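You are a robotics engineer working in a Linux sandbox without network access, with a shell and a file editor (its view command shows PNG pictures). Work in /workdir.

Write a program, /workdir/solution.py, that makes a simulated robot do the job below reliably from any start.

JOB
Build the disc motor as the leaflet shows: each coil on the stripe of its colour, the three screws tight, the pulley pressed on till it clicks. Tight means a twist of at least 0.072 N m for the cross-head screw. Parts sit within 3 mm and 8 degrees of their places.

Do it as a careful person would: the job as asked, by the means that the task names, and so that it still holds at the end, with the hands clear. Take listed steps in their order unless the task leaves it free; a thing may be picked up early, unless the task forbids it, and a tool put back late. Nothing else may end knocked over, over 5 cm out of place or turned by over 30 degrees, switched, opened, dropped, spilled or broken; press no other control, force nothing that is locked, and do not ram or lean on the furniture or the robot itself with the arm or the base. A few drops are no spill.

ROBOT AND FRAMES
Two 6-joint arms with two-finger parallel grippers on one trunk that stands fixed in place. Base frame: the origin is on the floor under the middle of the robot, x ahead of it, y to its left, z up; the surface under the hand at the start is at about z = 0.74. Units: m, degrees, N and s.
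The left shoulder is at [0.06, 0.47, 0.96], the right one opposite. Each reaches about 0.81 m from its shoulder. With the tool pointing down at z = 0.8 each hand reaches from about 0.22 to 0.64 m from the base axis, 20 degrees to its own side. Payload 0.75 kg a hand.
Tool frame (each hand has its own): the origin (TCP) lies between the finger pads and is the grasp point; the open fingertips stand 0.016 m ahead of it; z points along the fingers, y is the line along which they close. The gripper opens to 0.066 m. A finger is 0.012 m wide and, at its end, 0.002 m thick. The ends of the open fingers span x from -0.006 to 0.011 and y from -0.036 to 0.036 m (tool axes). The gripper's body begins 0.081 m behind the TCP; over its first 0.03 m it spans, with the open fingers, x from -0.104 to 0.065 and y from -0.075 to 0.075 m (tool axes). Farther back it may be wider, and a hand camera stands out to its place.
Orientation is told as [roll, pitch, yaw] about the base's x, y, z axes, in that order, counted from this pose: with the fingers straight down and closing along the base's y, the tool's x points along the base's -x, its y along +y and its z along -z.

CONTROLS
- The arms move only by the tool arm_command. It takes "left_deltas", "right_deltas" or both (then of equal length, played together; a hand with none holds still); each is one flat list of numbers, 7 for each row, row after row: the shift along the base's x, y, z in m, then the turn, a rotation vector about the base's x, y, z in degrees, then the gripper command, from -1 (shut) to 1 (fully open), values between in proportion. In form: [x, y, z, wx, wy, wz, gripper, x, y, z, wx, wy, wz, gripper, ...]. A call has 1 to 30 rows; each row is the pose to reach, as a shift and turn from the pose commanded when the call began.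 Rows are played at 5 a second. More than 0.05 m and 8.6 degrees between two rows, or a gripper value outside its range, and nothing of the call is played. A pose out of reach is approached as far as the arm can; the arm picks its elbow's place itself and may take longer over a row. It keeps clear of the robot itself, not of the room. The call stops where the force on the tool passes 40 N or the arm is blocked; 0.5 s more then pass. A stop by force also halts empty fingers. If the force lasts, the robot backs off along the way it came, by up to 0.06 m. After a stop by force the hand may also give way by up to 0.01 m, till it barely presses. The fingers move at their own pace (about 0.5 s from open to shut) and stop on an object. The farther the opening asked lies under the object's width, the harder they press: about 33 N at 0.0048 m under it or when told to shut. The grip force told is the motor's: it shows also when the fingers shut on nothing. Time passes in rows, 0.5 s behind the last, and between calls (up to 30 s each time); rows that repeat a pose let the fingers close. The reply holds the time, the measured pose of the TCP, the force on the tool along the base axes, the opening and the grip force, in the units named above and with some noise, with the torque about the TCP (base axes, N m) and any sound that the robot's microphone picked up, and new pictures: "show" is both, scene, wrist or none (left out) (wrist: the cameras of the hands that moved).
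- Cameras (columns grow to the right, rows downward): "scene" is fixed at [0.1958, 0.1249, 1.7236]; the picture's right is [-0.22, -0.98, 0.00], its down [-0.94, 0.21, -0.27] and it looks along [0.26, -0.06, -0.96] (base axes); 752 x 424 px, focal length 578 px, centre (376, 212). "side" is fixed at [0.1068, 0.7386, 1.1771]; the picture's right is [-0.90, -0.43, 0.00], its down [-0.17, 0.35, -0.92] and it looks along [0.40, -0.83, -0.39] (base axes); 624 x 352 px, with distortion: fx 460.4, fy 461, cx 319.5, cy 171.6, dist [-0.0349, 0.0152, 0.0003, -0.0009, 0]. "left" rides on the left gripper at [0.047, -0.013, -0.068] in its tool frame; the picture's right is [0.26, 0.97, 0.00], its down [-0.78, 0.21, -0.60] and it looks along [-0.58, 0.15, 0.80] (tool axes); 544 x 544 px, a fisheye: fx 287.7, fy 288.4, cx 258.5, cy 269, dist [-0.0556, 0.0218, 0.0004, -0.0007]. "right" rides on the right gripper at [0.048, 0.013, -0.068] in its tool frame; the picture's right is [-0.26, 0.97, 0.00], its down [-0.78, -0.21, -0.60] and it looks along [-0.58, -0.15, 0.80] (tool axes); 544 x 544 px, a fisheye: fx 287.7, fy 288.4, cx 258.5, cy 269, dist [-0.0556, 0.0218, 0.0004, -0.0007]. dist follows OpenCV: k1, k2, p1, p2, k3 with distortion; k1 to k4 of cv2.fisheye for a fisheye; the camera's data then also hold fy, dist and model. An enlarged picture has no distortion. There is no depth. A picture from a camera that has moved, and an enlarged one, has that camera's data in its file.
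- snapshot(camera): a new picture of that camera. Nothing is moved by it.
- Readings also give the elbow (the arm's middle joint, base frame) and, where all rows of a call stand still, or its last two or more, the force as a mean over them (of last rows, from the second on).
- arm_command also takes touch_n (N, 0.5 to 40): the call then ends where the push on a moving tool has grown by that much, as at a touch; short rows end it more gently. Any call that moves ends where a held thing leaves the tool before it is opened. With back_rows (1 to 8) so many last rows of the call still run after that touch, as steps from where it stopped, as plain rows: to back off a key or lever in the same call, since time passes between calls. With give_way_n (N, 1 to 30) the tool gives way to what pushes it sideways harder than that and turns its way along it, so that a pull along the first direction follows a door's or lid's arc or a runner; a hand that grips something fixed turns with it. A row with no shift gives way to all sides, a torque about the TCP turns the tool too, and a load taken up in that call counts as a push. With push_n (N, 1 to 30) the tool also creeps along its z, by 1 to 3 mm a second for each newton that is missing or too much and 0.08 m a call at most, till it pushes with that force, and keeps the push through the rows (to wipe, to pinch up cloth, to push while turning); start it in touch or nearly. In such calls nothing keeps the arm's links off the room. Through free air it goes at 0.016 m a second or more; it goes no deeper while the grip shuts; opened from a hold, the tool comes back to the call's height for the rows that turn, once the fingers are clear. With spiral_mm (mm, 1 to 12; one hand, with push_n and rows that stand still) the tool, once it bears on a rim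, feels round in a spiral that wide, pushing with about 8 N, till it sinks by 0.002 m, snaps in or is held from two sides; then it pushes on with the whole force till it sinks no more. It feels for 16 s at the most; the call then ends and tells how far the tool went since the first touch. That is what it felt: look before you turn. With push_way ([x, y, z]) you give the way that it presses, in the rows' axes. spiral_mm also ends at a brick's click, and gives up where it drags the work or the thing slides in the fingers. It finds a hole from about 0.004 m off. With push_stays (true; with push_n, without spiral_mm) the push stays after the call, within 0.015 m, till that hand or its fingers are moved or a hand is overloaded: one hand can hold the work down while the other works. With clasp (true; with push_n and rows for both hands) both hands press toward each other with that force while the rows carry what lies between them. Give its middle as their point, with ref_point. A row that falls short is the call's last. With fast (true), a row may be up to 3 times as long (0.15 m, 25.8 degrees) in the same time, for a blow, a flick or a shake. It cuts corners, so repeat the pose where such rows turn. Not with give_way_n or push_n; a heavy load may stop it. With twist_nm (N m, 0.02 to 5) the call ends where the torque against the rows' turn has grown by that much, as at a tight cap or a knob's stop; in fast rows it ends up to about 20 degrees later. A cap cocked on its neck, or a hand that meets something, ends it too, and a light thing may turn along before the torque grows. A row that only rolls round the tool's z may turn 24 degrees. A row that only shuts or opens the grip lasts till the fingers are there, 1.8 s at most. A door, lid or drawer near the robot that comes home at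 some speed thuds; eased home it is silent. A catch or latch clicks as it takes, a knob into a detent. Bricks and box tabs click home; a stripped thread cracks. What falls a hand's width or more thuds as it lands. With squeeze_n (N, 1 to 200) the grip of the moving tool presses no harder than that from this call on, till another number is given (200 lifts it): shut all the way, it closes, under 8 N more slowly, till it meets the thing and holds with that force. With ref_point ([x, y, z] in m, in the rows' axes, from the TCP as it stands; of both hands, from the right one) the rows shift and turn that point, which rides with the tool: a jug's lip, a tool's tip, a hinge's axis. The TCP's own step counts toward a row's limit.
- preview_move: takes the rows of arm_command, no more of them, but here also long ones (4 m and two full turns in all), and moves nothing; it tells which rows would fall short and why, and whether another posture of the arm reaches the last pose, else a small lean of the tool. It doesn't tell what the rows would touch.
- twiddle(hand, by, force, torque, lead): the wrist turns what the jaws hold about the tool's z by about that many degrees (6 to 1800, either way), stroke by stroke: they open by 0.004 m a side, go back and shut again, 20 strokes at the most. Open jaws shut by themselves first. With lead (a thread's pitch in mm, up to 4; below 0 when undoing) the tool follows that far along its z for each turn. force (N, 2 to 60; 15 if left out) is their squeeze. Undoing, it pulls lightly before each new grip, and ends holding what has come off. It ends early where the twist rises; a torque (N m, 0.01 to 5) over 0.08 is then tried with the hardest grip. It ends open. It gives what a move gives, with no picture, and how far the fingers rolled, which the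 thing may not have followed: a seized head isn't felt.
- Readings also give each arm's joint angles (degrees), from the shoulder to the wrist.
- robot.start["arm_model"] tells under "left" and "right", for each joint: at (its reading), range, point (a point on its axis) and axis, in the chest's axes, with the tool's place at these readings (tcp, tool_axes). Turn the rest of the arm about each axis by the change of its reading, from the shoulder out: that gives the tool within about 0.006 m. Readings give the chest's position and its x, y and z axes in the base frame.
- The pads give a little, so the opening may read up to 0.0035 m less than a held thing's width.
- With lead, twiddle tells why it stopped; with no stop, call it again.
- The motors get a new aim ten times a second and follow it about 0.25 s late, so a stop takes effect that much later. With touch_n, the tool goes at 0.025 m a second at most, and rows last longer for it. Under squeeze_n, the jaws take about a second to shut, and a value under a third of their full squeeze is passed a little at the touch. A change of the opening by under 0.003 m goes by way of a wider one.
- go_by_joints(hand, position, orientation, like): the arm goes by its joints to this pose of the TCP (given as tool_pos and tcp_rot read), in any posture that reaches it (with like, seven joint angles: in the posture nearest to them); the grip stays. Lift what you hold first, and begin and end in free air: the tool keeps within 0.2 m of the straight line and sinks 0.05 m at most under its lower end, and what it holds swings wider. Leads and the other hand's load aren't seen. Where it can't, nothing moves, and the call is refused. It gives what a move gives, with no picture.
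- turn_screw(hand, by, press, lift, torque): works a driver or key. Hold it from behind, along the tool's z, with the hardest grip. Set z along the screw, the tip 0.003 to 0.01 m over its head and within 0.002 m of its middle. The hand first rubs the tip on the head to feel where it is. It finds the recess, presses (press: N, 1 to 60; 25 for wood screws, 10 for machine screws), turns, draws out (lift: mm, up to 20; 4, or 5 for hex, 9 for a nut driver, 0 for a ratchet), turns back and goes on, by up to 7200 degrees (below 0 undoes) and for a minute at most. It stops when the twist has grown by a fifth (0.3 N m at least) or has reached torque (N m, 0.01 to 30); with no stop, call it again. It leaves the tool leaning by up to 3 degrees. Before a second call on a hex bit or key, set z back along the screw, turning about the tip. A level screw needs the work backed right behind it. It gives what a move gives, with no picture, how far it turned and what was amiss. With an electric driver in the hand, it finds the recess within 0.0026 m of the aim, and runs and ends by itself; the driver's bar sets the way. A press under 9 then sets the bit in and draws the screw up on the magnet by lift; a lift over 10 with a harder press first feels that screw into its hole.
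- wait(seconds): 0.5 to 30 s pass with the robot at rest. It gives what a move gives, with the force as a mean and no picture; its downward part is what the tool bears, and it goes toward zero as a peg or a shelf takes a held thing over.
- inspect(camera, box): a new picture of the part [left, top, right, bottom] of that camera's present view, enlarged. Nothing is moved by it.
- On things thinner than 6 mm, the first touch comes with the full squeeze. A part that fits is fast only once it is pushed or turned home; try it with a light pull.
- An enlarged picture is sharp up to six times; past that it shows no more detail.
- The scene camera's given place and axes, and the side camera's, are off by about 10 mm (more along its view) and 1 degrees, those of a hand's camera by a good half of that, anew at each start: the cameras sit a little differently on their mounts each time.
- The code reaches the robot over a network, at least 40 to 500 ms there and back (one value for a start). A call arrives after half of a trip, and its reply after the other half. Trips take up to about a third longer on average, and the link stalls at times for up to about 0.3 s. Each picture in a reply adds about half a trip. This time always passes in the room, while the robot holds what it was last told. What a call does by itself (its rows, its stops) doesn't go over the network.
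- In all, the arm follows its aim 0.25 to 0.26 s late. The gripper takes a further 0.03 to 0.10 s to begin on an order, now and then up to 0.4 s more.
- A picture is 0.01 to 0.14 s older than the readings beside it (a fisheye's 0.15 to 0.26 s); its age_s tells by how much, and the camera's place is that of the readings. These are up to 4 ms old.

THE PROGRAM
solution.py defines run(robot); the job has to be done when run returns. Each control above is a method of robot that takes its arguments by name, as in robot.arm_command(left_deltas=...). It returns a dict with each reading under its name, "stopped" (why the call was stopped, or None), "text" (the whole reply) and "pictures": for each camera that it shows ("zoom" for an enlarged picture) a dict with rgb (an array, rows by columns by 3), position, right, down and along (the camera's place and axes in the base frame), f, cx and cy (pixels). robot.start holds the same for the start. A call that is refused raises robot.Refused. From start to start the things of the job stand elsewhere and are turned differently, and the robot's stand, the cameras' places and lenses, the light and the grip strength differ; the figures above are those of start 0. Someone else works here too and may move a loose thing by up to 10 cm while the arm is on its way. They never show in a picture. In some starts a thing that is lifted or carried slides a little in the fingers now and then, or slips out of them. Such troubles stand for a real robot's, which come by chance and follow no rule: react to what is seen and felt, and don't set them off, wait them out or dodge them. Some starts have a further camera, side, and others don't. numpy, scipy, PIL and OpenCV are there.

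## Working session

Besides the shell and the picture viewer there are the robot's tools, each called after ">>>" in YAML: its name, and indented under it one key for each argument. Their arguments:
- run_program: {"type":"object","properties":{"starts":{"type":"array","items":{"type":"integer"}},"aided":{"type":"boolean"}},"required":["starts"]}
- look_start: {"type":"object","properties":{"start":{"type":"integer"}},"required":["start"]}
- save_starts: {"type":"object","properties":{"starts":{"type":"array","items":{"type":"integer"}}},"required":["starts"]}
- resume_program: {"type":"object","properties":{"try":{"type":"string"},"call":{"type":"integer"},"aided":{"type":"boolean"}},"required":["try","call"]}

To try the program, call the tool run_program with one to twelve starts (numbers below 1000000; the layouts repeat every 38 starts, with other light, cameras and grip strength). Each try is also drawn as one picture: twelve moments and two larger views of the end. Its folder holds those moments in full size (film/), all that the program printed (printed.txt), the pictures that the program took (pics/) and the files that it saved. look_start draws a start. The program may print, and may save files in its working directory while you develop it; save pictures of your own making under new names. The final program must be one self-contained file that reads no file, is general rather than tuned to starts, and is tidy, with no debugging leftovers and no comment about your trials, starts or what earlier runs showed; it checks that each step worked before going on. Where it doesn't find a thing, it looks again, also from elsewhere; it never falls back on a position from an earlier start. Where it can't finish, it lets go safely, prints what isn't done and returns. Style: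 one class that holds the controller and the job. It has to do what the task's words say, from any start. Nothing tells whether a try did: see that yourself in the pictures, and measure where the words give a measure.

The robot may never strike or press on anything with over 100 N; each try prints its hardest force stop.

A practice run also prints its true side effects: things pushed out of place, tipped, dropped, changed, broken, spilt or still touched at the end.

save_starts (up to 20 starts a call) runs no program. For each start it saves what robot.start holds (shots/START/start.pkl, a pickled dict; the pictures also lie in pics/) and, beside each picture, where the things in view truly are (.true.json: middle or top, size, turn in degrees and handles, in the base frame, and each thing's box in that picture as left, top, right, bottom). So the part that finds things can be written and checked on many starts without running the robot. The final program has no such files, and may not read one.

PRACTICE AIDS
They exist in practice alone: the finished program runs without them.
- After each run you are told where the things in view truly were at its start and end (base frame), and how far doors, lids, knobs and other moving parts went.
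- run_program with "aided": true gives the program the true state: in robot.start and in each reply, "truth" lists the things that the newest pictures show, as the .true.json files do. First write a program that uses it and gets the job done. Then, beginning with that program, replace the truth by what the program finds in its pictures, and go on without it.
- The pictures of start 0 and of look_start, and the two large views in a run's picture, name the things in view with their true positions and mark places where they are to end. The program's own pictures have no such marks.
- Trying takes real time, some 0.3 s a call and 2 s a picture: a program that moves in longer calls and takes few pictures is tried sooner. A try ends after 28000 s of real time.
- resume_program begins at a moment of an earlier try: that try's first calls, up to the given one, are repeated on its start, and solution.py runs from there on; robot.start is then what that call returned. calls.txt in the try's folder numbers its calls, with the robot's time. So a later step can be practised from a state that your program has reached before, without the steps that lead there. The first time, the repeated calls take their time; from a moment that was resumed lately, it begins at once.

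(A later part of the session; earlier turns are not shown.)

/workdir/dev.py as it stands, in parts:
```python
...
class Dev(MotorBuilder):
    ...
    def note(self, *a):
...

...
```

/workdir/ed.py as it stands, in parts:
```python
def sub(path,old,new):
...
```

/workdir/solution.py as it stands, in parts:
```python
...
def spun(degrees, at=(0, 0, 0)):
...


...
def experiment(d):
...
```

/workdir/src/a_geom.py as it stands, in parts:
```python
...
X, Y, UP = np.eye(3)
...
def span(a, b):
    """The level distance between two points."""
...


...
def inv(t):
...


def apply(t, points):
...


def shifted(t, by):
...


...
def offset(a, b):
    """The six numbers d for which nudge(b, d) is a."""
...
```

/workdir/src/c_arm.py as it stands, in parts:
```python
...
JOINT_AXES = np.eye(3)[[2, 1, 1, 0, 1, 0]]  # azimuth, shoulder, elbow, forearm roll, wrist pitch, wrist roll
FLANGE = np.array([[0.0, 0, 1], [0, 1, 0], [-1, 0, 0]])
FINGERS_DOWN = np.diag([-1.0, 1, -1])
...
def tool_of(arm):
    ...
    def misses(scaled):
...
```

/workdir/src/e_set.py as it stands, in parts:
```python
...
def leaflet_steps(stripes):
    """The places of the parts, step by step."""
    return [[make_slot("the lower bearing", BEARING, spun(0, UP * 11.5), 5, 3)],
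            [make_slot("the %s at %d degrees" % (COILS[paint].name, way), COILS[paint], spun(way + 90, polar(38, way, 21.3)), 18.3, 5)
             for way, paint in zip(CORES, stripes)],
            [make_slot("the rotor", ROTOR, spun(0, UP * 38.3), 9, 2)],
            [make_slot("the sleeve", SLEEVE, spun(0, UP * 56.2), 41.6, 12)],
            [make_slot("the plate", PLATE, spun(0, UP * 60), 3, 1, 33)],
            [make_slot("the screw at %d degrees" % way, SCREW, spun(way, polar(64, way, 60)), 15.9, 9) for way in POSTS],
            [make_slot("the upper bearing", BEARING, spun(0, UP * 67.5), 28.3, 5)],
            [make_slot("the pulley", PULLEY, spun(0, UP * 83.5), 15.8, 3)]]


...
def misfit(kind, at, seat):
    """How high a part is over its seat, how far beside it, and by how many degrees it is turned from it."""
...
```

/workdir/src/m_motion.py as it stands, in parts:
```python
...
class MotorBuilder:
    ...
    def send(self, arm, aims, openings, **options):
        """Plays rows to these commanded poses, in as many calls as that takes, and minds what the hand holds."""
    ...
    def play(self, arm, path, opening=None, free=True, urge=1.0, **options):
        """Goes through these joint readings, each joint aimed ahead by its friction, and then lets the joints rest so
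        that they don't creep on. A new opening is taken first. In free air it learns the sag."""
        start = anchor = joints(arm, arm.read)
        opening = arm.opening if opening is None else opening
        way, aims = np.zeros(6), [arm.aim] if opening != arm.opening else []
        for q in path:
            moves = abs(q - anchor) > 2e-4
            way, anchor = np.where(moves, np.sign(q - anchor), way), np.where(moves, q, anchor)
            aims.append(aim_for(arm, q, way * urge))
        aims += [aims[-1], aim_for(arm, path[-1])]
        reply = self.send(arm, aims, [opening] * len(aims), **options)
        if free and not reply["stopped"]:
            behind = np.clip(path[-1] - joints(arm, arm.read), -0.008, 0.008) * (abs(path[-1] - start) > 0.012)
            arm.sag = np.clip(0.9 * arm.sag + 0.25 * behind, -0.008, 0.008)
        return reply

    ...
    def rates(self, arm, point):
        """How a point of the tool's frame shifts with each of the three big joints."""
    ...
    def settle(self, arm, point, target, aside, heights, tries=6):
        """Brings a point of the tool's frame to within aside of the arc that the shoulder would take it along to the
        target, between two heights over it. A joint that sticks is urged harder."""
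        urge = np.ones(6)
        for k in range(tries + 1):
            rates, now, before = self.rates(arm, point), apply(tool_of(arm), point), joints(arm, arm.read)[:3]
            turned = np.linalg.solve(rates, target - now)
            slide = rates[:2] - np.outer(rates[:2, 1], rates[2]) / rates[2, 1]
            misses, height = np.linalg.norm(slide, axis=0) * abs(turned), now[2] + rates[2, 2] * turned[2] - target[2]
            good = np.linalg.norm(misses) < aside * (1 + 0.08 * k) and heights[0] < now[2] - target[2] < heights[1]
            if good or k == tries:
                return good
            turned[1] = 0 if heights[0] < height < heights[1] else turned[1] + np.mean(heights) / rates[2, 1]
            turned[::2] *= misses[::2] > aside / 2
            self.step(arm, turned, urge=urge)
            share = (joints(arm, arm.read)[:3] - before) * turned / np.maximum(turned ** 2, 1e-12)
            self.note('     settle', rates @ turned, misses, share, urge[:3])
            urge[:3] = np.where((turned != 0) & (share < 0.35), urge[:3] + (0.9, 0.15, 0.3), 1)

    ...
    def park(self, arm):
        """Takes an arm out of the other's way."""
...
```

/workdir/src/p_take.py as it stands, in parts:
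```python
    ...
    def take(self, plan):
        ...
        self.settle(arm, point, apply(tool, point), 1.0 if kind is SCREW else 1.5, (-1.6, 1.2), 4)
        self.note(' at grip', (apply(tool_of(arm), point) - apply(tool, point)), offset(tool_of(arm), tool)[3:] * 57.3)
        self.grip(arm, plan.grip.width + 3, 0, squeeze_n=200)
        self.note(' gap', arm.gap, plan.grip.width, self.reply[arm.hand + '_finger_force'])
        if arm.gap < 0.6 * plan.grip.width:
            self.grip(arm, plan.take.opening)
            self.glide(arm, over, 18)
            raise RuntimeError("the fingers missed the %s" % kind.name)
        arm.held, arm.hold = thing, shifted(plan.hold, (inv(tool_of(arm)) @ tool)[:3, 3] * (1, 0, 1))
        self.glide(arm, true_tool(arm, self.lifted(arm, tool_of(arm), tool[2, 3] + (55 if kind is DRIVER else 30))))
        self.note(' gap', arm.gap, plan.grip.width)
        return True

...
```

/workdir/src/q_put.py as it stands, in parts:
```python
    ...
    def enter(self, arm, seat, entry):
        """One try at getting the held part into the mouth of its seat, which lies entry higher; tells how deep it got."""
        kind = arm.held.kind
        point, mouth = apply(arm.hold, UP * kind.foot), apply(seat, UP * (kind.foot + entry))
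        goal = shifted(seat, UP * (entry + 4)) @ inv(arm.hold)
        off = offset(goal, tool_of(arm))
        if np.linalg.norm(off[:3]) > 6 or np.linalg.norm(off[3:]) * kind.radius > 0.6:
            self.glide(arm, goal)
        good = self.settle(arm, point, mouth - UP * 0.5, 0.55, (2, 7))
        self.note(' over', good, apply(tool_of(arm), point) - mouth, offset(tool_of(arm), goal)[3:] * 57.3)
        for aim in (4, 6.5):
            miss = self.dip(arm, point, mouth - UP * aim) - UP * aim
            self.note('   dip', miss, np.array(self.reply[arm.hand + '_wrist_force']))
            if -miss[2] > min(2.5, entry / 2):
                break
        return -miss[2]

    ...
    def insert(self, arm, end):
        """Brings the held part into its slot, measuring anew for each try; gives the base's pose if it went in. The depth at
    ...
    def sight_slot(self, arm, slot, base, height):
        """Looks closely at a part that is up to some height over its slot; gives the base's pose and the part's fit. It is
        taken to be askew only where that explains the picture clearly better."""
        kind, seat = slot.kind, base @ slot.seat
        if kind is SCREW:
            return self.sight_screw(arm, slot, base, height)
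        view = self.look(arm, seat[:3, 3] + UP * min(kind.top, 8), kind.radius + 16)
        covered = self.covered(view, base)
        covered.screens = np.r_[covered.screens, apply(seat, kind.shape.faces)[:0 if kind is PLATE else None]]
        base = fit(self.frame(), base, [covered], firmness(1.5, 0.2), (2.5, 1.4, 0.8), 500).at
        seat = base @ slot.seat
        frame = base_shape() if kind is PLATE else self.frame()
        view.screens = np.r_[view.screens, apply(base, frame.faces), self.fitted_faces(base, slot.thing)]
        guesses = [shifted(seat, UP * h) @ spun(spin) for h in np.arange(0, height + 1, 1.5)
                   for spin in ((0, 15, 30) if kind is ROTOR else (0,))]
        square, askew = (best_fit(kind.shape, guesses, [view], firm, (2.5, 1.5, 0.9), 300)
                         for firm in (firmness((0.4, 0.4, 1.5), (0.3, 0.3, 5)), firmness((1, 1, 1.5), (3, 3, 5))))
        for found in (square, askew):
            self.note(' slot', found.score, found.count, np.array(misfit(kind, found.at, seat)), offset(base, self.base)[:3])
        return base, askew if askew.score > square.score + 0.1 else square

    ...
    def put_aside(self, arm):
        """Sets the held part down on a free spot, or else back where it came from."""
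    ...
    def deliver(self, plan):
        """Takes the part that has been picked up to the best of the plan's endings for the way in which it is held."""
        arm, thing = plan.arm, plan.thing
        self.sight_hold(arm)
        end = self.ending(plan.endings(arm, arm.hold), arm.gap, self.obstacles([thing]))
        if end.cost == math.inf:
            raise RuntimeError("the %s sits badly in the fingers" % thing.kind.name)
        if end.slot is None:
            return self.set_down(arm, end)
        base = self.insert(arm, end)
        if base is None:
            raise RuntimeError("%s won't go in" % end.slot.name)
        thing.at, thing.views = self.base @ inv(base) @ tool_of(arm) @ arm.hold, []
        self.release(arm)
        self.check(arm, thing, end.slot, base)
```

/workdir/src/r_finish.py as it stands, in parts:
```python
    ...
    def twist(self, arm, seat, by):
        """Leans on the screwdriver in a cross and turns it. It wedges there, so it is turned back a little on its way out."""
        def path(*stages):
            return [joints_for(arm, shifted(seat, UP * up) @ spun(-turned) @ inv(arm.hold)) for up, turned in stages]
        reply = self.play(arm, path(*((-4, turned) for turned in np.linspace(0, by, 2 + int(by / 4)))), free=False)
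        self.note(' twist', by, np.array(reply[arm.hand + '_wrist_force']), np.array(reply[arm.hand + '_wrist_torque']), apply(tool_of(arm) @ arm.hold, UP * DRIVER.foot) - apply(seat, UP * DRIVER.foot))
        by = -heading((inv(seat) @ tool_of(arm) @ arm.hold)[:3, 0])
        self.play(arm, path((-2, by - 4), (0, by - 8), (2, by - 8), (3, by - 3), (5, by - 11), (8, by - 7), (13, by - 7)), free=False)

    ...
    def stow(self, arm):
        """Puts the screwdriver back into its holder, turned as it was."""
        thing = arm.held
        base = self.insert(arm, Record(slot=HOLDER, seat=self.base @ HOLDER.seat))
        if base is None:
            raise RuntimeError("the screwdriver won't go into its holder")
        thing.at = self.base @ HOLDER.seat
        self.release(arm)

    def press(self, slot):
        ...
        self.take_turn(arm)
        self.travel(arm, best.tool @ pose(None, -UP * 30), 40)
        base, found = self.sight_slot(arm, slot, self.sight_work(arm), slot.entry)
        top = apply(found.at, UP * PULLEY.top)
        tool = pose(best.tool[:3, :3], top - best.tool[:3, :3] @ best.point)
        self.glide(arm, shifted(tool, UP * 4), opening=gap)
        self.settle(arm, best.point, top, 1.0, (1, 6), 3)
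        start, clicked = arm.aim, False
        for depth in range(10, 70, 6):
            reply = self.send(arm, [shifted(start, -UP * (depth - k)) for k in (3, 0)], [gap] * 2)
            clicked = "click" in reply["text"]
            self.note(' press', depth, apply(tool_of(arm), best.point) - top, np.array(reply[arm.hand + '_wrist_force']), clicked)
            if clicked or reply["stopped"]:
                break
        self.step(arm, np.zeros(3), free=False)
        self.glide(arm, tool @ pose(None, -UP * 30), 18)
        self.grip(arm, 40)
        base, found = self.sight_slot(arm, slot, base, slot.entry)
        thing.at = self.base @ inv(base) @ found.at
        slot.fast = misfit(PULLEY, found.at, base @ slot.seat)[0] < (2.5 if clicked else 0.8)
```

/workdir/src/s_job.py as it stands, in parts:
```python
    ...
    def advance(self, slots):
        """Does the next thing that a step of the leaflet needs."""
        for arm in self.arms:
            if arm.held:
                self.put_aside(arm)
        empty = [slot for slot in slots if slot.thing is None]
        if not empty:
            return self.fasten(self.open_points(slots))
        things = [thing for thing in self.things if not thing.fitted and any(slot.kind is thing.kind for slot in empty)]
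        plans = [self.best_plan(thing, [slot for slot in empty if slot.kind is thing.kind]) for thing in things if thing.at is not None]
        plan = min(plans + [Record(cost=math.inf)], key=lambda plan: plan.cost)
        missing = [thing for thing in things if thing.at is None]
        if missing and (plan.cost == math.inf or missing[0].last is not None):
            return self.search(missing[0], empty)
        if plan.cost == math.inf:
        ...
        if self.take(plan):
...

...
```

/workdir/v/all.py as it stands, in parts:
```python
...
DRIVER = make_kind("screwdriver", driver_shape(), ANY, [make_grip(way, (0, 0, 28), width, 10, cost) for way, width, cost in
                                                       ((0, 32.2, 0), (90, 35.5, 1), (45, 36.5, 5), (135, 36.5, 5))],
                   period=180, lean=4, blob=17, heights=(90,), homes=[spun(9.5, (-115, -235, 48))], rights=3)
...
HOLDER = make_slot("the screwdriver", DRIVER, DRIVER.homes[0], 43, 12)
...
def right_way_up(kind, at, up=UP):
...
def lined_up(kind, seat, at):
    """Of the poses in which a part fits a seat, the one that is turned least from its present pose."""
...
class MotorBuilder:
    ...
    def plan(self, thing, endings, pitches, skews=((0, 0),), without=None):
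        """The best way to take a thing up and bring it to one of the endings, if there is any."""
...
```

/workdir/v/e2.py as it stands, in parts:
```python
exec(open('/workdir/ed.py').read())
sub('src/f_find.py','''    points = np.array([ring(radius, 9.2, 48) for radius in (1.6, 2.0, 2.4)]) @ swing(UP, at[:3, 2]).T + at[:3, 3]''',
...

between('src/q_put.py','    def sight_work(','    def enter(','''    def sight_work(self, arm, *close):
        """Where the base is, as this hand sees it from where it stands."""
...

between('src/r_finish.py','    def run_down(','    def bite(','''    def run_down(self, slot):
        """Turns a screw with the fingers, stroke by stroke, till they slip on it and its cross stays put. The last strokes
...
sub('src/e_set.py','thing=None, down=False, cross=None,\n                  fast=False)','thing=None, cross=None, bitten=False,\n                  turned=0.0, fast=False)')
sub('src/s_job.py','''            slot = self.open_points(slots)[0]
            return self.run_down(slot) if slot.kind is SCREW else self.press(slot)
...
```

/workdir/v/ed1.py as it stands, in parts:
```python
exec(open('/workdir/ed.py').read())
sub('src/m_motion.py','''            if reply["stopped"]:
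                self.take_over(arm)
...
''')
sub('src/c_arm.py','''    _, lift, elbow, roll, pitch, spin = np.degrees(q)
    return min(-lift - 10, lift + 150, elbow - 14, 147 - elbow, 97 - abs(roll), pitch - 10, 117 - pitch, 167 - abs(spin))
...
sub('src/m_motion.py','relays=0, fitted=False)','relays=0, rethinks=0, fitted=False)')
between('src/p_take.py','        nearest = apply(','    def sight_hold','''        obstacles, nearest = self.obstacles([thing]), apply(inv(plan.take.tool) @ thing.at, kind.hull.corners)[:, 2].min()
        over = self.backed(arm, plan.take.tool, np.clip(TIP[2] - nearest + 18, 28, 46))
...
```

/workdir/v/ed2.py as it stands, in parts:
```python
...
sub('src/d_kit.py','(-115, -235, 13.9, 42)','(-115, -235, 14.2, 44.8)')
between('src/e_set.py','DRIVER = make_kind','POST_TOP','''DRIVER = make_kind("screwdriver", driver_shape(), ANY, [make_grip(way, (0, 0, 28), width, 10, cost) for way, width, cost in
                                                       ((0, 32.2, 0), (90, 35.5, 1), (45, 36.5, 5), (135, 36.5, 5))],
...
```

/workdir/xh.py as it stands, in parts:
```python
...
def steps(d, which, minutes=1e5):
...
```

```bash
cd /workdir && cp -r src old/src_ctx10 && cat ed.py && cat mk.sh && cat > v/e1.py <<'E'
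exec(open('/workdir/ed.py').read())
sub('src/m_motion.py','''            misses, height = np.linalg.norm(slide, axis=0) * abs(turned), now[2] + rates[2, 2] * turned[2] - target[2]
''','''            misses = np.linalg.norm(slide, axis=0) * abs(turned)
''')
sub('src/m_motion.py','''            turned[1] = 0 if heights[0] < height < heights[1] else turned[1] + np.mean(heights) / rates[2, 1]
            turned[::2] *= misses[::2] > aside / 2
''','''            turned[::2] *= misses[::2] > aside / 2
            height = now[2] + rates[2, 2] * turned[2] - target[2]
            turned[1] = 0 if heights[0] < height < heights[1] else (np.mean(heights) - height) / rates[2, 1]
''')
sub('src/m_motion.py','''        way, aims = np.zeros(6), [arm.aim] if opening != arm.opening else []
''','''        path, way, aims = np.clip(path, *JOINT_RANGE), np.zeros(6), [arm.aim] if opening != arm.opening else []
''')
sub('src/c_arm.py','''FLANGE = ''','''JOINT_RANGE = np.radians([[-170, -175, 0, -172, -100, -173], [170, -9.5, 162, 172, 124, 173]])
FLANGE = ''')
sub('src/p_take.py','''        arm.held, arm.hold = thing, shifted(plan.hold, (inv(tool_of(arm)) @ tool)[:3, 3] * (1, 0, 1))
''','''        arm.held, arm.hold = thing, shifted(plan.hold, (inv(tool_of(arm)) @ tool)[:3, 3] * (1, 0, 1))
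        thing.at = lined_up(kind, right_way_up(kind, thing.at, (tool @ plan.hold)[:3, 2]), tool @ plan.hold)
''')
sub('src/q_put.py','''        if end.cost == math.inf:
            raise RuntimeError("the %s sits badly in the fingers" % thing.kind.name)
''','''        if end.cost == math.inf:
            end = plan.end
            if np.linalg.norm(offset(arm.hold, plan.hold) * (1, 1, 1, 40, 40, 40)) > 5:
                raise RuntimeError("the %s sits badly in the fingers" % thing.kind.name)
''')
sub('src/r_finish.py','''        base = self.insert(arm, Record(slot=HOLDER, seat=self.base @ HOLDER.seat))
        if base is None:
            raise RuntimeError("the screwdriver won't go into its holder")
        thing.at = self.base @ HOLDER.seat
''','''        seat = lined_up(DRIVER, self.base @ HOLDER.seat, thing.at)
        if self.insert(arm, Record(slot=HOLDER, seat=seat)) is None:
            raise RuntimeError("the screwdriver won't go into its holder")
        thing.at = seat
''')
sub('src/r_finish.py','''        for depth in range(10, 70, 6):
            reply = self.send(arm, [shifted(start, -UP * (depth - k)) for k in (3, 0)], [gap] * 2)
            clicked = "click" in reply["text"]
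''','''        for depth in range(10, 50, 6):
            reply = self.send(arm, [shifted(start, -UP * (depth - k)) for k in (3, 0)], [gap] * 2)
            clicked = any(sound in reply["text"] for sound in ("click", "snap"))
''')
sub('src/r_finish.py','''            if clicked or reply["stopped"]:
''','''            if clicked or reply["stopped"] or span(apply(tool_of(arm), best.point), top) > 10:
''')
sub('src/s_job.py','''        for arm in self.arms:
            if arm.held:
                self.put_aside(arm)
            self.park(arm)
''','''        """Sets down whatever is still held, and takes both hands away from the work."""
        for arm in sorted(self.arms, key=lambda arm: arm.held is None) * 2:
            try:
                if arm.held:
                    self.put_aside(arm)
                self.park(arm)
            except Exception as setback:
                print("Setback:", setback)
''')
E
python3 v/e1.py; grep -n "def span" -A3 src/a_geom.py; for s in 20 21 0 13 19; do grep -B4 'press 10' runs/033_start$s/notes.txt | cut -c1-150; done;  for s in 20 21 0 13 19; do tail -40 runs/033_start$s/notes.txt | grep 'slot\|CHECK\| in ' | cut -c1-150; done
```

```text
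def sub(path,old,new):
    path='/workdir/'+path; s=open(path).read(); assert old in s,(path,old); open(path,'w').write(s.replace(old,new))
def between(path,a,b,new):
    path='/workdir/'+path; s=open(path).read(); i=s.index(a); j=s.index(b,i) if b else len(s); open(path,'w').write(s[:i]+new+s[j:])
#!/bin/bash
# mk.sh experiment.py [resume state]  |  mk.sh final
cd /workdir
if [ "$1" = final ]; then cat src/[a-z]_*.py > solution.py; else
{ cat src/[a-y]_*.py; if [ -n "$2" ]; then echo "RESUME='/workdir/runs/$2'"; else echo "RESUME=None"; fi; cat dev.py xh.py $1; } > solution.py; fi
python3 -c "import ast;ast.parse(open('solution.py').read())"
25:def span(a, b):
26-    """The level distance between two points."""
27-    return math.hypot(a[0] - b[0], a[1] - b[1])
28-
191 t432 CHECKPOINT 
193 t435  work 0.7 0.69 409 [-0.03 -0.22 -0.4   0.16  0.22  0.11]
194 t435  slot 0.69 297 [0.76 0.23 0.05] [-0.25 -0.43  0.26]
194 t435  slot 0.69 297 [0.74 0.24 0.07] [-0.25 -0.43  0.26]
196 t440  press 10 [2.49 2.08 5.  ] [0.4 1.5 2.8] False
198 t419  work 0.72 0.73 435 [0.09 0.11 0.02 0.2  0.1  0.15]
199 t419  slot 0.75 266 [1.32 0.55 0.15] [ 0.07 -0.04  0.13]
199 t419  slot 0.75 265 [1.31 0.55 0.18] [ 0.07 -0.04  0.13]
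201 t425      settle [1.24 1.01 1.61] [0.19 0.   1.26] [0.   0.   0.81] [1. 1. 1.]
202 t426  press 10 [1.41 1.37 0.86] [4.9 3.8 2.3] False
204 t388  slot 0.73 279 [1.16 0.97 0.15] [ 0.16 -0.08  0.33]
204 t388  slot 0.73 281 [1.17 0.97 0.18] [ 0.16 -0.08  0.33]
206 t393      settle [ 0.97  0.9  -1.37] [0.18 0.   1.59] [0.   0.67 0.24] [1. 1. 1.]
207 t394      settle [0.99 0.91 1.51] [0.46 0.   1.04] [-0.    0.    1.82] [1.  1.  1.3]
208 t395  press 10 [2.07 0.54 0.37] [5.  5.1 2.9] False
173 t317  work 0.74 0.74 401 [ 0.53 -0.61 -0.45  0.44 -0.34 -0.08]
174 t317  slot 0.72 316 [1.03 1.26 0.3 ] [-0.27 -0.21 -0.03]
174 t317  slot 0.73 316 [1.01 1.26 0.37] [-0.27 -0.21 -0.03]
176 t321      settle [ 0.09  1.3  -1.98] [0.92 0.   1.33] [1.1  1.29 1.45] [1. 1. 1.]
177 t322  press 10 [2.61 1.4  1.71] [3.8 3.5 3.6] False
227 t446 CHECKPOINT 
229 t449  work 0.71 0.71 440 [ 0.05 -0.44 -0.5   0.13 -0.13  0.02]
230 t449  slot 0.73 265 [1.16 0.14 0.22] [-0.08 -0.48 -0.15]
230 t449  slot 0.73 266 [1.18 0.14 0.3 ] [-0.08 -0.48 -0.15]
232 t454  press 10 [1.43 0.68 1.43] [4.6 4.3 3.3] False
170 t398  slot 0.75 348 [1.2  0.09 0.14] [-0.45 -0.47  0.23]
170 t398  slot 0.75 348 [1.2  0.09 0.19] [-0.45 -0.47  0.23]
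170 t398 CHECKPOINT 
186 t425  in 2.31 0.26 1.86
191 t432  slot 0.72 270 [0.72 0.16 0.06] [-0.65 -0.53  0.4 ]
191 t432  slot 0.72 270 [0.72 0.16 0.08] [-0.65 -0.53  0.4 ]
191 t432 CHECKPOINT 
194 t435  slot 0.69 297 [0.76 0.23 0.05] [-0.25 -0.43  0.26]
194 t435  slot 0.69 297 [0.74 0.24 0.07] [-0.25 -0.43  0.26]
205 t450 STOP/SOUND arm_command stopped in row 1 (right hand): the force on the tool passed its limit at 40 N (the readings are from after the stop); 
210 t455  slot 0.72 298 [-0.53  0.35  0.19] [0.22 0.33 0.29]
210 t455  slot 0.72 298 [-0.52  0.35  0.23] [0.22 0.33 0.29]
210 t455 CHECKPOINT end
174 t380 CHECKPOINT 
191 t408  in 1.07 0.42 1.45
196 t415  slot 0.75 264 [1.35 0.5  0.12] [ 0.25 -0.07  0.04]
196 t415  slot 0.75 264 [1.35 0.5  0.14] [ 0.25 -0.07  0.04]
196 t415 CHECKPOINT 
199 t419  slot 0.75 266 [1.32 0.55 0.15] [ 0.07 -0.04  0.13]
199 t419  slot 0.75 265 [1.31 0.55 0.18] [ 0.07 -0.04  0.13]
209 t434 STOP/SOUND arm_command stopped in row 2 (right hand): the force on the tool passed its limit at 47 N (the readings are from after the stop); 
214 t440  slot 0.79 268 [0.24 0.43 0.04] [0.69 0.35 0.06]
214 t440  slot 0.79 268 [0.24 0.43 0.06] [0.69 0.35 0.06]
214 t440 CHECKPOINT end
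195 t372  in 3.05 0.06 2.62
200 t378  slot 0.69 375 [1.02 0.78 0.13] [0.31 0.63 0.1 ]
200 t378  slot 0.69 376 [1.05 0.83 0.17] [0.31 0.63 0.1 ]
200 t378 CHECKPOINT 
204 t388  slot 0.73 279 [1.16 0.97 0.15] [ 0.16 -0.08  0.33]
204 t388  slot 0.73 281 [1.17 0.97 0.18] [ 0.16 -0.08  0.33]
216 t403 STOP/SOUND arm_command stopped in row 2 (right hand): the force on the tool passed its limit at 46 N (the readings are from after the stop); 
221 t408  slot 0.76 281 [-0.18  0.44  0.23] [0.65 0.7  0.29]
221 t408  slot 0.76 283 [-0.16  0.46  0.29] [0.65 0.7  0.29]
221 t408 CHECKPOINT end
151 t282  slot 0.79 345 [1.03 0.5  0.12] [-0.56 -0.    0.27]
151 t282  slot 0.79 344 [1.01 0.48 0.19] [-0.56 -0.    0.27]
151 t282 CHECKPOINT 
166 t307  in 2.58 1.2 0.77
171 t314  slot 0.71 316 [0.76 1.29 0.24] [-0.54 -0.45  0.54]
171 t314  slot 0.71 316 [0.72 1.3  0.29] [-0.54 -0.45  0.54]
171 t314 CHECKPOINT 
174 t317  slot 0.72 316 [1.03 1.26 0.3 ] [-0.27 -0.21 -0.03]
174 t317  slot 0.73 316 [1.01 1.26 0.37] [-0.27 -0.21 -0.03]
188 t333 STOP/SOUND arm_command stopped in row 2 (right hand): the held thing left the tool; the commanded pose is now the measured one []
191 t335  slot 0.69 334 [-0.41  0.77  0.2 ] [0.56 0.41 0.2 ]
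191 t335  slot 0.69 332 [-0.4   0.77  0.27] [0.56 0.41 0.2 ]
191 t335 CHECKPOINT end
222 t439  in 1.94 0.75 2.69
227 t446  slot 0.71 262 [1.23 0.12 0.17] [-0.07 -0.32  0.17]
227 t446  slot 0.7 262 [1.25 0.12 0.23] [-0.07 -0.32  0.17]
227 t446 CHECKPOINT 
230 t449  slot 0.73 265 [1.16 0.14 0.22] [-0.08 -0.48 -0.15]
230 t449  slot 0.73 266 [1.18 0.14 0.3 ] [-0.08 -0.48 -0.15]
238 t461 STOP/SOUND arm_command stopped in row 2 (right hand): the force on the tool passed its limit at 48 N (the readings are from after the stop); 
243 t466  slot 0.72 264 [-0.05  0.35  0.05] [ 0.89  0.11 -0.09]
243 t466  slot 0.73 263 [-0.04  0.36  0.05] [ 0.89  0.11 -0.09]
243 t466 CHECKPOINT end
```

```bash
cd /workdir && cat > v/e2.py <<'E'
exec(open('/workdir/ed.py').read())
sub('src/q_put.py','''        for found in (square, askew):
            self.note(' slot', found.score, found.count, np.array(misfit(kind, found.at, seat)), offset(base, self.base)[:3])
''','''        self.note(' slot', square.score, square.count, np.array(misfit(kind, square.at, seat)), askew.score, np.array(misfit(kind, askew.at, seat)), offset(base, self.base)[:3])
''')
sub('src/q_put.py','''        good = self.settle(arm, point, mouth - UP * 0.5, 0.55, (2, 7))
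        self.note(' over', good, ''','''        self.settle(arm, point, mouth - UP * 0.5, 0.55, (2, 7))
        self.note(' over', ''')
sub('src/m_motion.py','''        for k in range(tries + 1):
''','''        for k in range(tries):
''')
sub('src/m_motion.py','''            good = np.linalg.norm(misses) < aside * (1 + 0.08 * k) and heights[0] < now[2] - target[2] < heights[1]
            if good or k == tries:
                return good
''','''            if np.linalg.norm(misses) < aside * (1 + 0.08 * k) and heights[0] < now[2] - target[2] < heights[1]:
                return
''')
sub('src/r_finish.py','''        reply = self.play(arm, path(*((-4, turned)''','''        self.play(arm, path(*((-4, turned)''')
sub('src/r_finish.py','''np.array(reply[arm.hand + '_wrist_force']), np.array(reply[arm.hand + '_wrist_torque']), apply(tool_of(arm) @''','''np.array(self.reply[arm.hand + '_wrist_force']), np.array(self.reply[arm.hand + '_wrist_torque']), apply(tool_of(arm) @''')
sub('src/r_finish.py','(2.5 if clicked else 0.8)','(2.5 if clicked else 0.5)')
sub('src/e_set.py','spun(0, UP * 67.5), 28.3, 5)','spun(0, UP * 68.1), 27.7, 4.4)')
E
python3 v/e2.py; cat > mk.sh <<'E'
#!/bin/bash
# mk.sh experiment.py [resume state]  |  mk.sh final
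cd /workdir
if [ "$1" = final ]; then cat src/[a-z]_*.py | grep -v '^ *self\.note(' > solution.py; else
{ cat src/[a-y]_*.py; if [ -n "$2" ]; then echo "RESUME='/workdir/runs/$2'"; else echo "RESUME=None"; fi; cat dev.py xh.py $1; } > solution.py; fi
python3 -c "import ast;ast.parse(open('solution.py').read())"
E
./mk.sh final; grep -n 'note\|DEG\|self.reply\|settle(' solution.py; python3 -m pyflakes solution.py 2>&1 | head; cat v/mock.py; ls runs/032_start9/
```

```text
1185:    def settle(self, arm, point, target, aside, heights, tries=6):
1323:        """Takes note of something that stays where it is."""
1597:        self.settle(arm, point, apply(tool, point), 1.0 if kind is SCREW else 1.5, (-1.6, 1.2), 4)
1654:        """Takes note that the board has slid by as much as the base was seen to move; gives the base's pose moved so."""
1673:        self.settle(arm, point, mouth - UP * 0.5, 0.55, (2, 7))
1769:        """Sees whether a part that was let go in its slot sits right, and takes note of where it is."""
1881:            self.settle(arm, fan.point, apply(goal, fan.point), 1.3, (-1.0, 2.0 if height > 2 else 1.0), 2 + (height < 2))
1981:        self.settle(arm, best.point, top, 1.0, (1, 6), 3)
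python3.13: No module named pyflakes
"""Smoke test: an ideal robot, and vision that believes its guesses.  mock.py RUN STATE [final]"""
exec(open('/workdir/lib.py').read())
import traceback
run,n=sys.argv[1],int(sys.argv[2]); d=state(run,n); quiet=len(sys.argv)<4
folder=sorted(glob.glob('/workdir/runs/'+run+'*'),key=len)[0]
pic0=pickle.load(open(folder+'/pic0.pkl','rb'))
vars(d).update({k:v for k,v in dict(leeway=0.0).items() if k not in vars(d)})
for old,new in zip(sum(d.steps,[]),sum(leaflet_steps(d.stripes),[])): vars(old).update({k:v for k,v in vars(new).items() if k not in ('thing','fast','cross','bitten','turned')})
class Mock:
    class Refused(Exception): pass
    def __init__(s): s.start=dict(pictures=pic0); s.pose={a.hand:a.aim.copy() for a in d.arms}; s.open={a.hand:66. for a in d.arms}; s.t=0; s.calls=0; s.pics=0
    def reply(s,**k):
        r=dict(stopped=None,text='a click' if WHERE[0]=='press' else '',time_s=s.t,**k); s.calls+=1
        for a in d.arms:
            h=a.hand; q=joints(a,s.pose[h]); q=q-(joints(a,aim_for(a,q))-q); T=frames(a,q)[0]
            r.update({h+'_tool_pos':T[:3,3]/1000,h+'_tcp_rot':Rotation.from_matrix(T[:3,:3]@FINGERS_DOWN).as_euler('xyz',degrees=True),h+'_finger_gap':max(s.open[h],WIDTH[0])/1000,h+'_wrist_force':[0,0,0],h+'_wrist_torque':[0,0,0],h+'_finger_force':0})
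        return r
    def arm_command(s,left_deltas=None,right_deltas=None,**k):
        h='left' if left_deltas else 'right'; rows=np.reshape(left_deltas or right_deltas,(-1,7)); json.dumps([left_deltas,right_deltas,k]); assert 1<=len(rows)<=30
        assert np.linalg.norm(np.diff(np.r_[np.zeros((1,3)),rows[:,:3]],axis=0),axis=1).max()<0.05
        s.pose[h]=nudge(s.pose[h],np.r_[rows[-1,:3]*1000,np.radians(rows[-1,3:6])]); s.open[h]=(rows[-1,6]+1)*33; s.t+=len(rows)*.2+.8
        return s.reply()
    def go_by_joints(s,hand,position,orientation):
        s.pose[hand]=pose(Rotation.from_euler('xyz',orientation,degrees=True).as_matrix()@FINGERS_DOWN,np.array(position)*1000); return s.reply()
    def picture(s,camera):
        a=[a for a in d.arms if a.hand==camera][0]; T=a.read@a.camera; s.pics+=1; s.t+=.5
        return {**pic0[camera],'position':T[:3,3]/1000,'right':T[:3,0],'down':T[:3,1],'along':T[:3,2]}
    def snapshot(s,camera): return s.reply(pictures={camera:s.picture(camera)})
    def inspect(s,camera,box): json.dumps(box); return s.reply(pictures={'zoom':s.picture(camera)})
WHERE,WIDTH,CROSS=[''],[9.],[0.]
def fit(shape,guess,views,firm,searches,count=200,prior=None): return Record(at=guess,score=0.8,count=300,info=np.eye(6))
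def likeness(*a): return 0.8
def strip_support(*a): return 0.
def cross_angle(*a): return wrap(CROSS[0],90)
def wrapm(name,before):
    f=getattr(MotorBuilder,name)
    def g(self,*a,**k):
        before(*a,**k); WHERE[0]=name; r=f(self,*a,**k); WHERE[0]=''; return r
    setattr(MotorBuilder,name,g)
wrapm('take',lambda p:WIDTH.__setitem__(0,p.grip.width-1)); wrapm('run_down',lambda *a:WIDTH.__setitem__(0,8.)); wrapm('press',lambda *a:0); wrapm('twist',lambda *a:CROSS.__setitem__(0,CROSS[0]-25))
call=MotorBuilder.call
def call2(self,name,**k): self.reply=call(self,name,**k); return self.reply
MotorBuilder.call=call2; MotorBuilder.truths=lambda s:''
adv=MotorBuilder.advance
def adv2(self,slots):
    try: adv(self,slots)
    except Exception as e:
        if not isinstance(e,RuntimeError): traceback.print_exc(); sys.exit()
        raise
MotorBuilder.advance=adv2
if quiet: d.note=lambda *a:print(*a) if 'PLAN' in str(a[0]) and os.environ.get('P') else None
d.robot=Mock(); t0=time.process_time()
for k in eval(os.environ.get('STEPS','range(8)')): d.complete(d.steps[k]); print('step',k,'robot %.0f calls %d pics %d cpu %.0f'%(d.robot.t,d.robot.calls,d.robot.pics,time.process_time()-t0),flush=True)
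d.withdraw()
calls.txt
film
film.png
log.pkl
notes.txt
pic0.pkl
pics
printed.txt
solution.py
state_36.pkl
```

```bash
cd /workdir && cat > x14.py <<'E'


def experiment(d):
    steps(d, range(8), 170)
E
ls runs/033_start10/state_*; (time python3 v/mock.py 033_start10 37) 2>&1 | tail -15 & (P=1 python3 v/mock.py 032_start9 36 2>&1 | tail -40 | cut -c1-200); wait
```

```text
runs/033_start10/state_106.pkl
runs/033_start10/state_115.pkl
runs/033_start10/state_124.pkl
runs/033_start10/state_133.pkl
runs/033_start10/state_142.pkl
runs/033_start10/state_151.pkl
runs/033_start10/state_160.pkl
runs/033_start10/state_169.pkl
runs/033_start10/state_178.pkl
runs/033_start10/state_187.pkl
runs/033_start10/state_196.pkl
runs/033_start10/state_37.pkl
runs/033_start10/state_60.pkl
runs/033_start10/state_70.pkl
runs/033_start10/state_79.pkl
runs/033_start10/state_88.pkl
runs/033_start10/state_97.pkl
step 0 robot 27 calls 17 pics 5 cpu 4
step 1 robot 280 calls 165 pics 45 cpu 35
step 2 robot 322 calls 186 pics 51 cpu 46
step 3 robot 363 calls 210 pics 57 cpu 48
step 4 robot 388 calls 227 pics 62 cpu 49
step 5 robot 642 calls 378 pics 112 cpu 87
step 6 robot 675 calls 400 pics 118 cpu 92
step 7 robot 716 calls 429 pics 127 cpu 93

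real	1m35.103s
user	1m30.875s
sys	0m2.946s
PLAN bearing left 2.9294022516840554 [-65. 115.  13.] tilt 0 w 30 [-40. -45.  89. -11.  34.  39.] [-48. -24.  45.   6.  55. -14.] the lower bearing
step 0 robot 29 calls 18 pics 5 cpu 5
PLAN blue coil left 1.001997067296231 [-180.   18.    6.] tilt 28 w 23.8 [-64. -40.  79.  10.  47. 116.] [-49. -30.  56.  -6.  45.  22.] the blue coil at 210 degrees
PLAN yellow coil left 1.5636892709772325 [ 83. 265.  10.] tilt 0 w 23.8 [-18. -31.  60.  -5.  59.  64.] [-46. -23.  40.  -5.  72.  82.] the yellow coil at 150 degrees
PLAN red coil left 1.8439676893486194 [ 52. 174.  10.] tilt 0 w 23.8 [-31. -28.  53.   6.  65. -85.] [-45. -22.  38.   4.  70. -39.] the red coil at 90 degrees
PLAN blue coil left 3.6260342750537755 [173. 263.  -0.] tilt 0 w 27.9 [-14. -25.  54. -14.  39.  36.] [-48. -26.  50.  20.  48. -42.] the blue coil at 30 degrees
PLAN red coil left 3.731724211784115 [-181.  116.    6.] tilt 26 w 26 [-53. -51. 100.  -1.  37. -54.] [ -43.  -20.   38.  -22.   57. -116.] the red coil at 270 degrees
PLAN yellow coil left 5.6462608693443475 [ 79. 121.  10.] tilt 0 w 23.8 [-31. -26.  52.  -6.  51.  29.] [-47. -42.  81.  -2.  41.  15.] [-85.  80.  10.]
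PLAN yellow coil left 3.15116147513291 [-85.  80.   9.] tilt 0 w 26 [ -57.  -35.   72.   30.   58. -104.] [-48. -23.  43.  10.  46. -16.] the yellow coil at 330 degrees
step 1 robot 240 calls 151 pics 43 cpu 31
PLAN rotor left 1.3755145837752365 [-103.  237.   31.] tilt 0 w 7.6 [-41. -66. 112.  29.  35. -70.] [-47. -33.  52.   1.  52.   5.] the rotor
step 2 robot 269 calls 170 pics 49 cpu 35
PLAN sleeve right 3.7185710488647485 [-155. -185.    6.] tilt 0 w 18 [ 61. -43.  88. -23.  56. 128.] [ 50. -27.  43.   0.  47.   4.] the sleeve
step 3 robot 309 calls 194 pics 55 cpu 41
PLAN plate right 1.4863044483574397 [  26. -190.   14.] tilt 0 w 15.8 [ 28. -43.  86.  24.  30. -51.] [ 47. -32.  52.   9.  48. -18.] the plate
step 4 robot 335 calls 211 pics 60 cpu 42
PLAN screw left 0.14169230117753237 [-169.  -29.    9.] tilt 0 w 9.2 [-62. -33.  63.  -0.  55.   9.] [-45. -36.  55.   0.  66.   7.] the screw at 120 degrees
PLAN screw right 0.792283419302295 [ -42. -242.   10.] tilt 0 w 9.2 [ 28. -47.  92.  24.  37. -75.] [ 49. -35.  55.   2.  53.   2.] the screw at 240 degrees
PLAN screw right 4.970564813962291 [ -34. -281.   10.] tilt 0 w 9.2 [ 38. -27.  58. -16.  86. 146.] [ 46. -23.  38.   3.  38.  -2.] the screw at 0 degrees
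PLAN driver right 8.292497604758552 32.2 [  32.  -38.   72.   18.   93. -165.] 39.99999999999999
step 5 robot 626 calls 368 pics 110 cpu 111
PLAN bearing right 3.4280709239451337 [-125.  115.   13.] tilt 0 w 30 [ 65. -22.  42.   4.  48.  -4.] [ 52. -33.  52.  -6.  51.  24.] the upper bearing
step 6 robot 660 calls 390 pics 116 cpu 117
PLAN pulley right 1.2868250301158346 [ -55. -130.    8.] tilt 0 w 32 [ 51. -45.  90. -24.  33.  71.] [ 50. -35.  53.   1.  50.   3.] the pulley
step 7 robot 702 calls 419 pics 125 cpu 120
```

```bash
cd /workdir && rm -f STOP && ./mk.sh x14.py && df -h . | tail -1 && du -sh runs
```

```text
/dev/vda        252G  4.1G   78G   6% /
2.1G	runs
```

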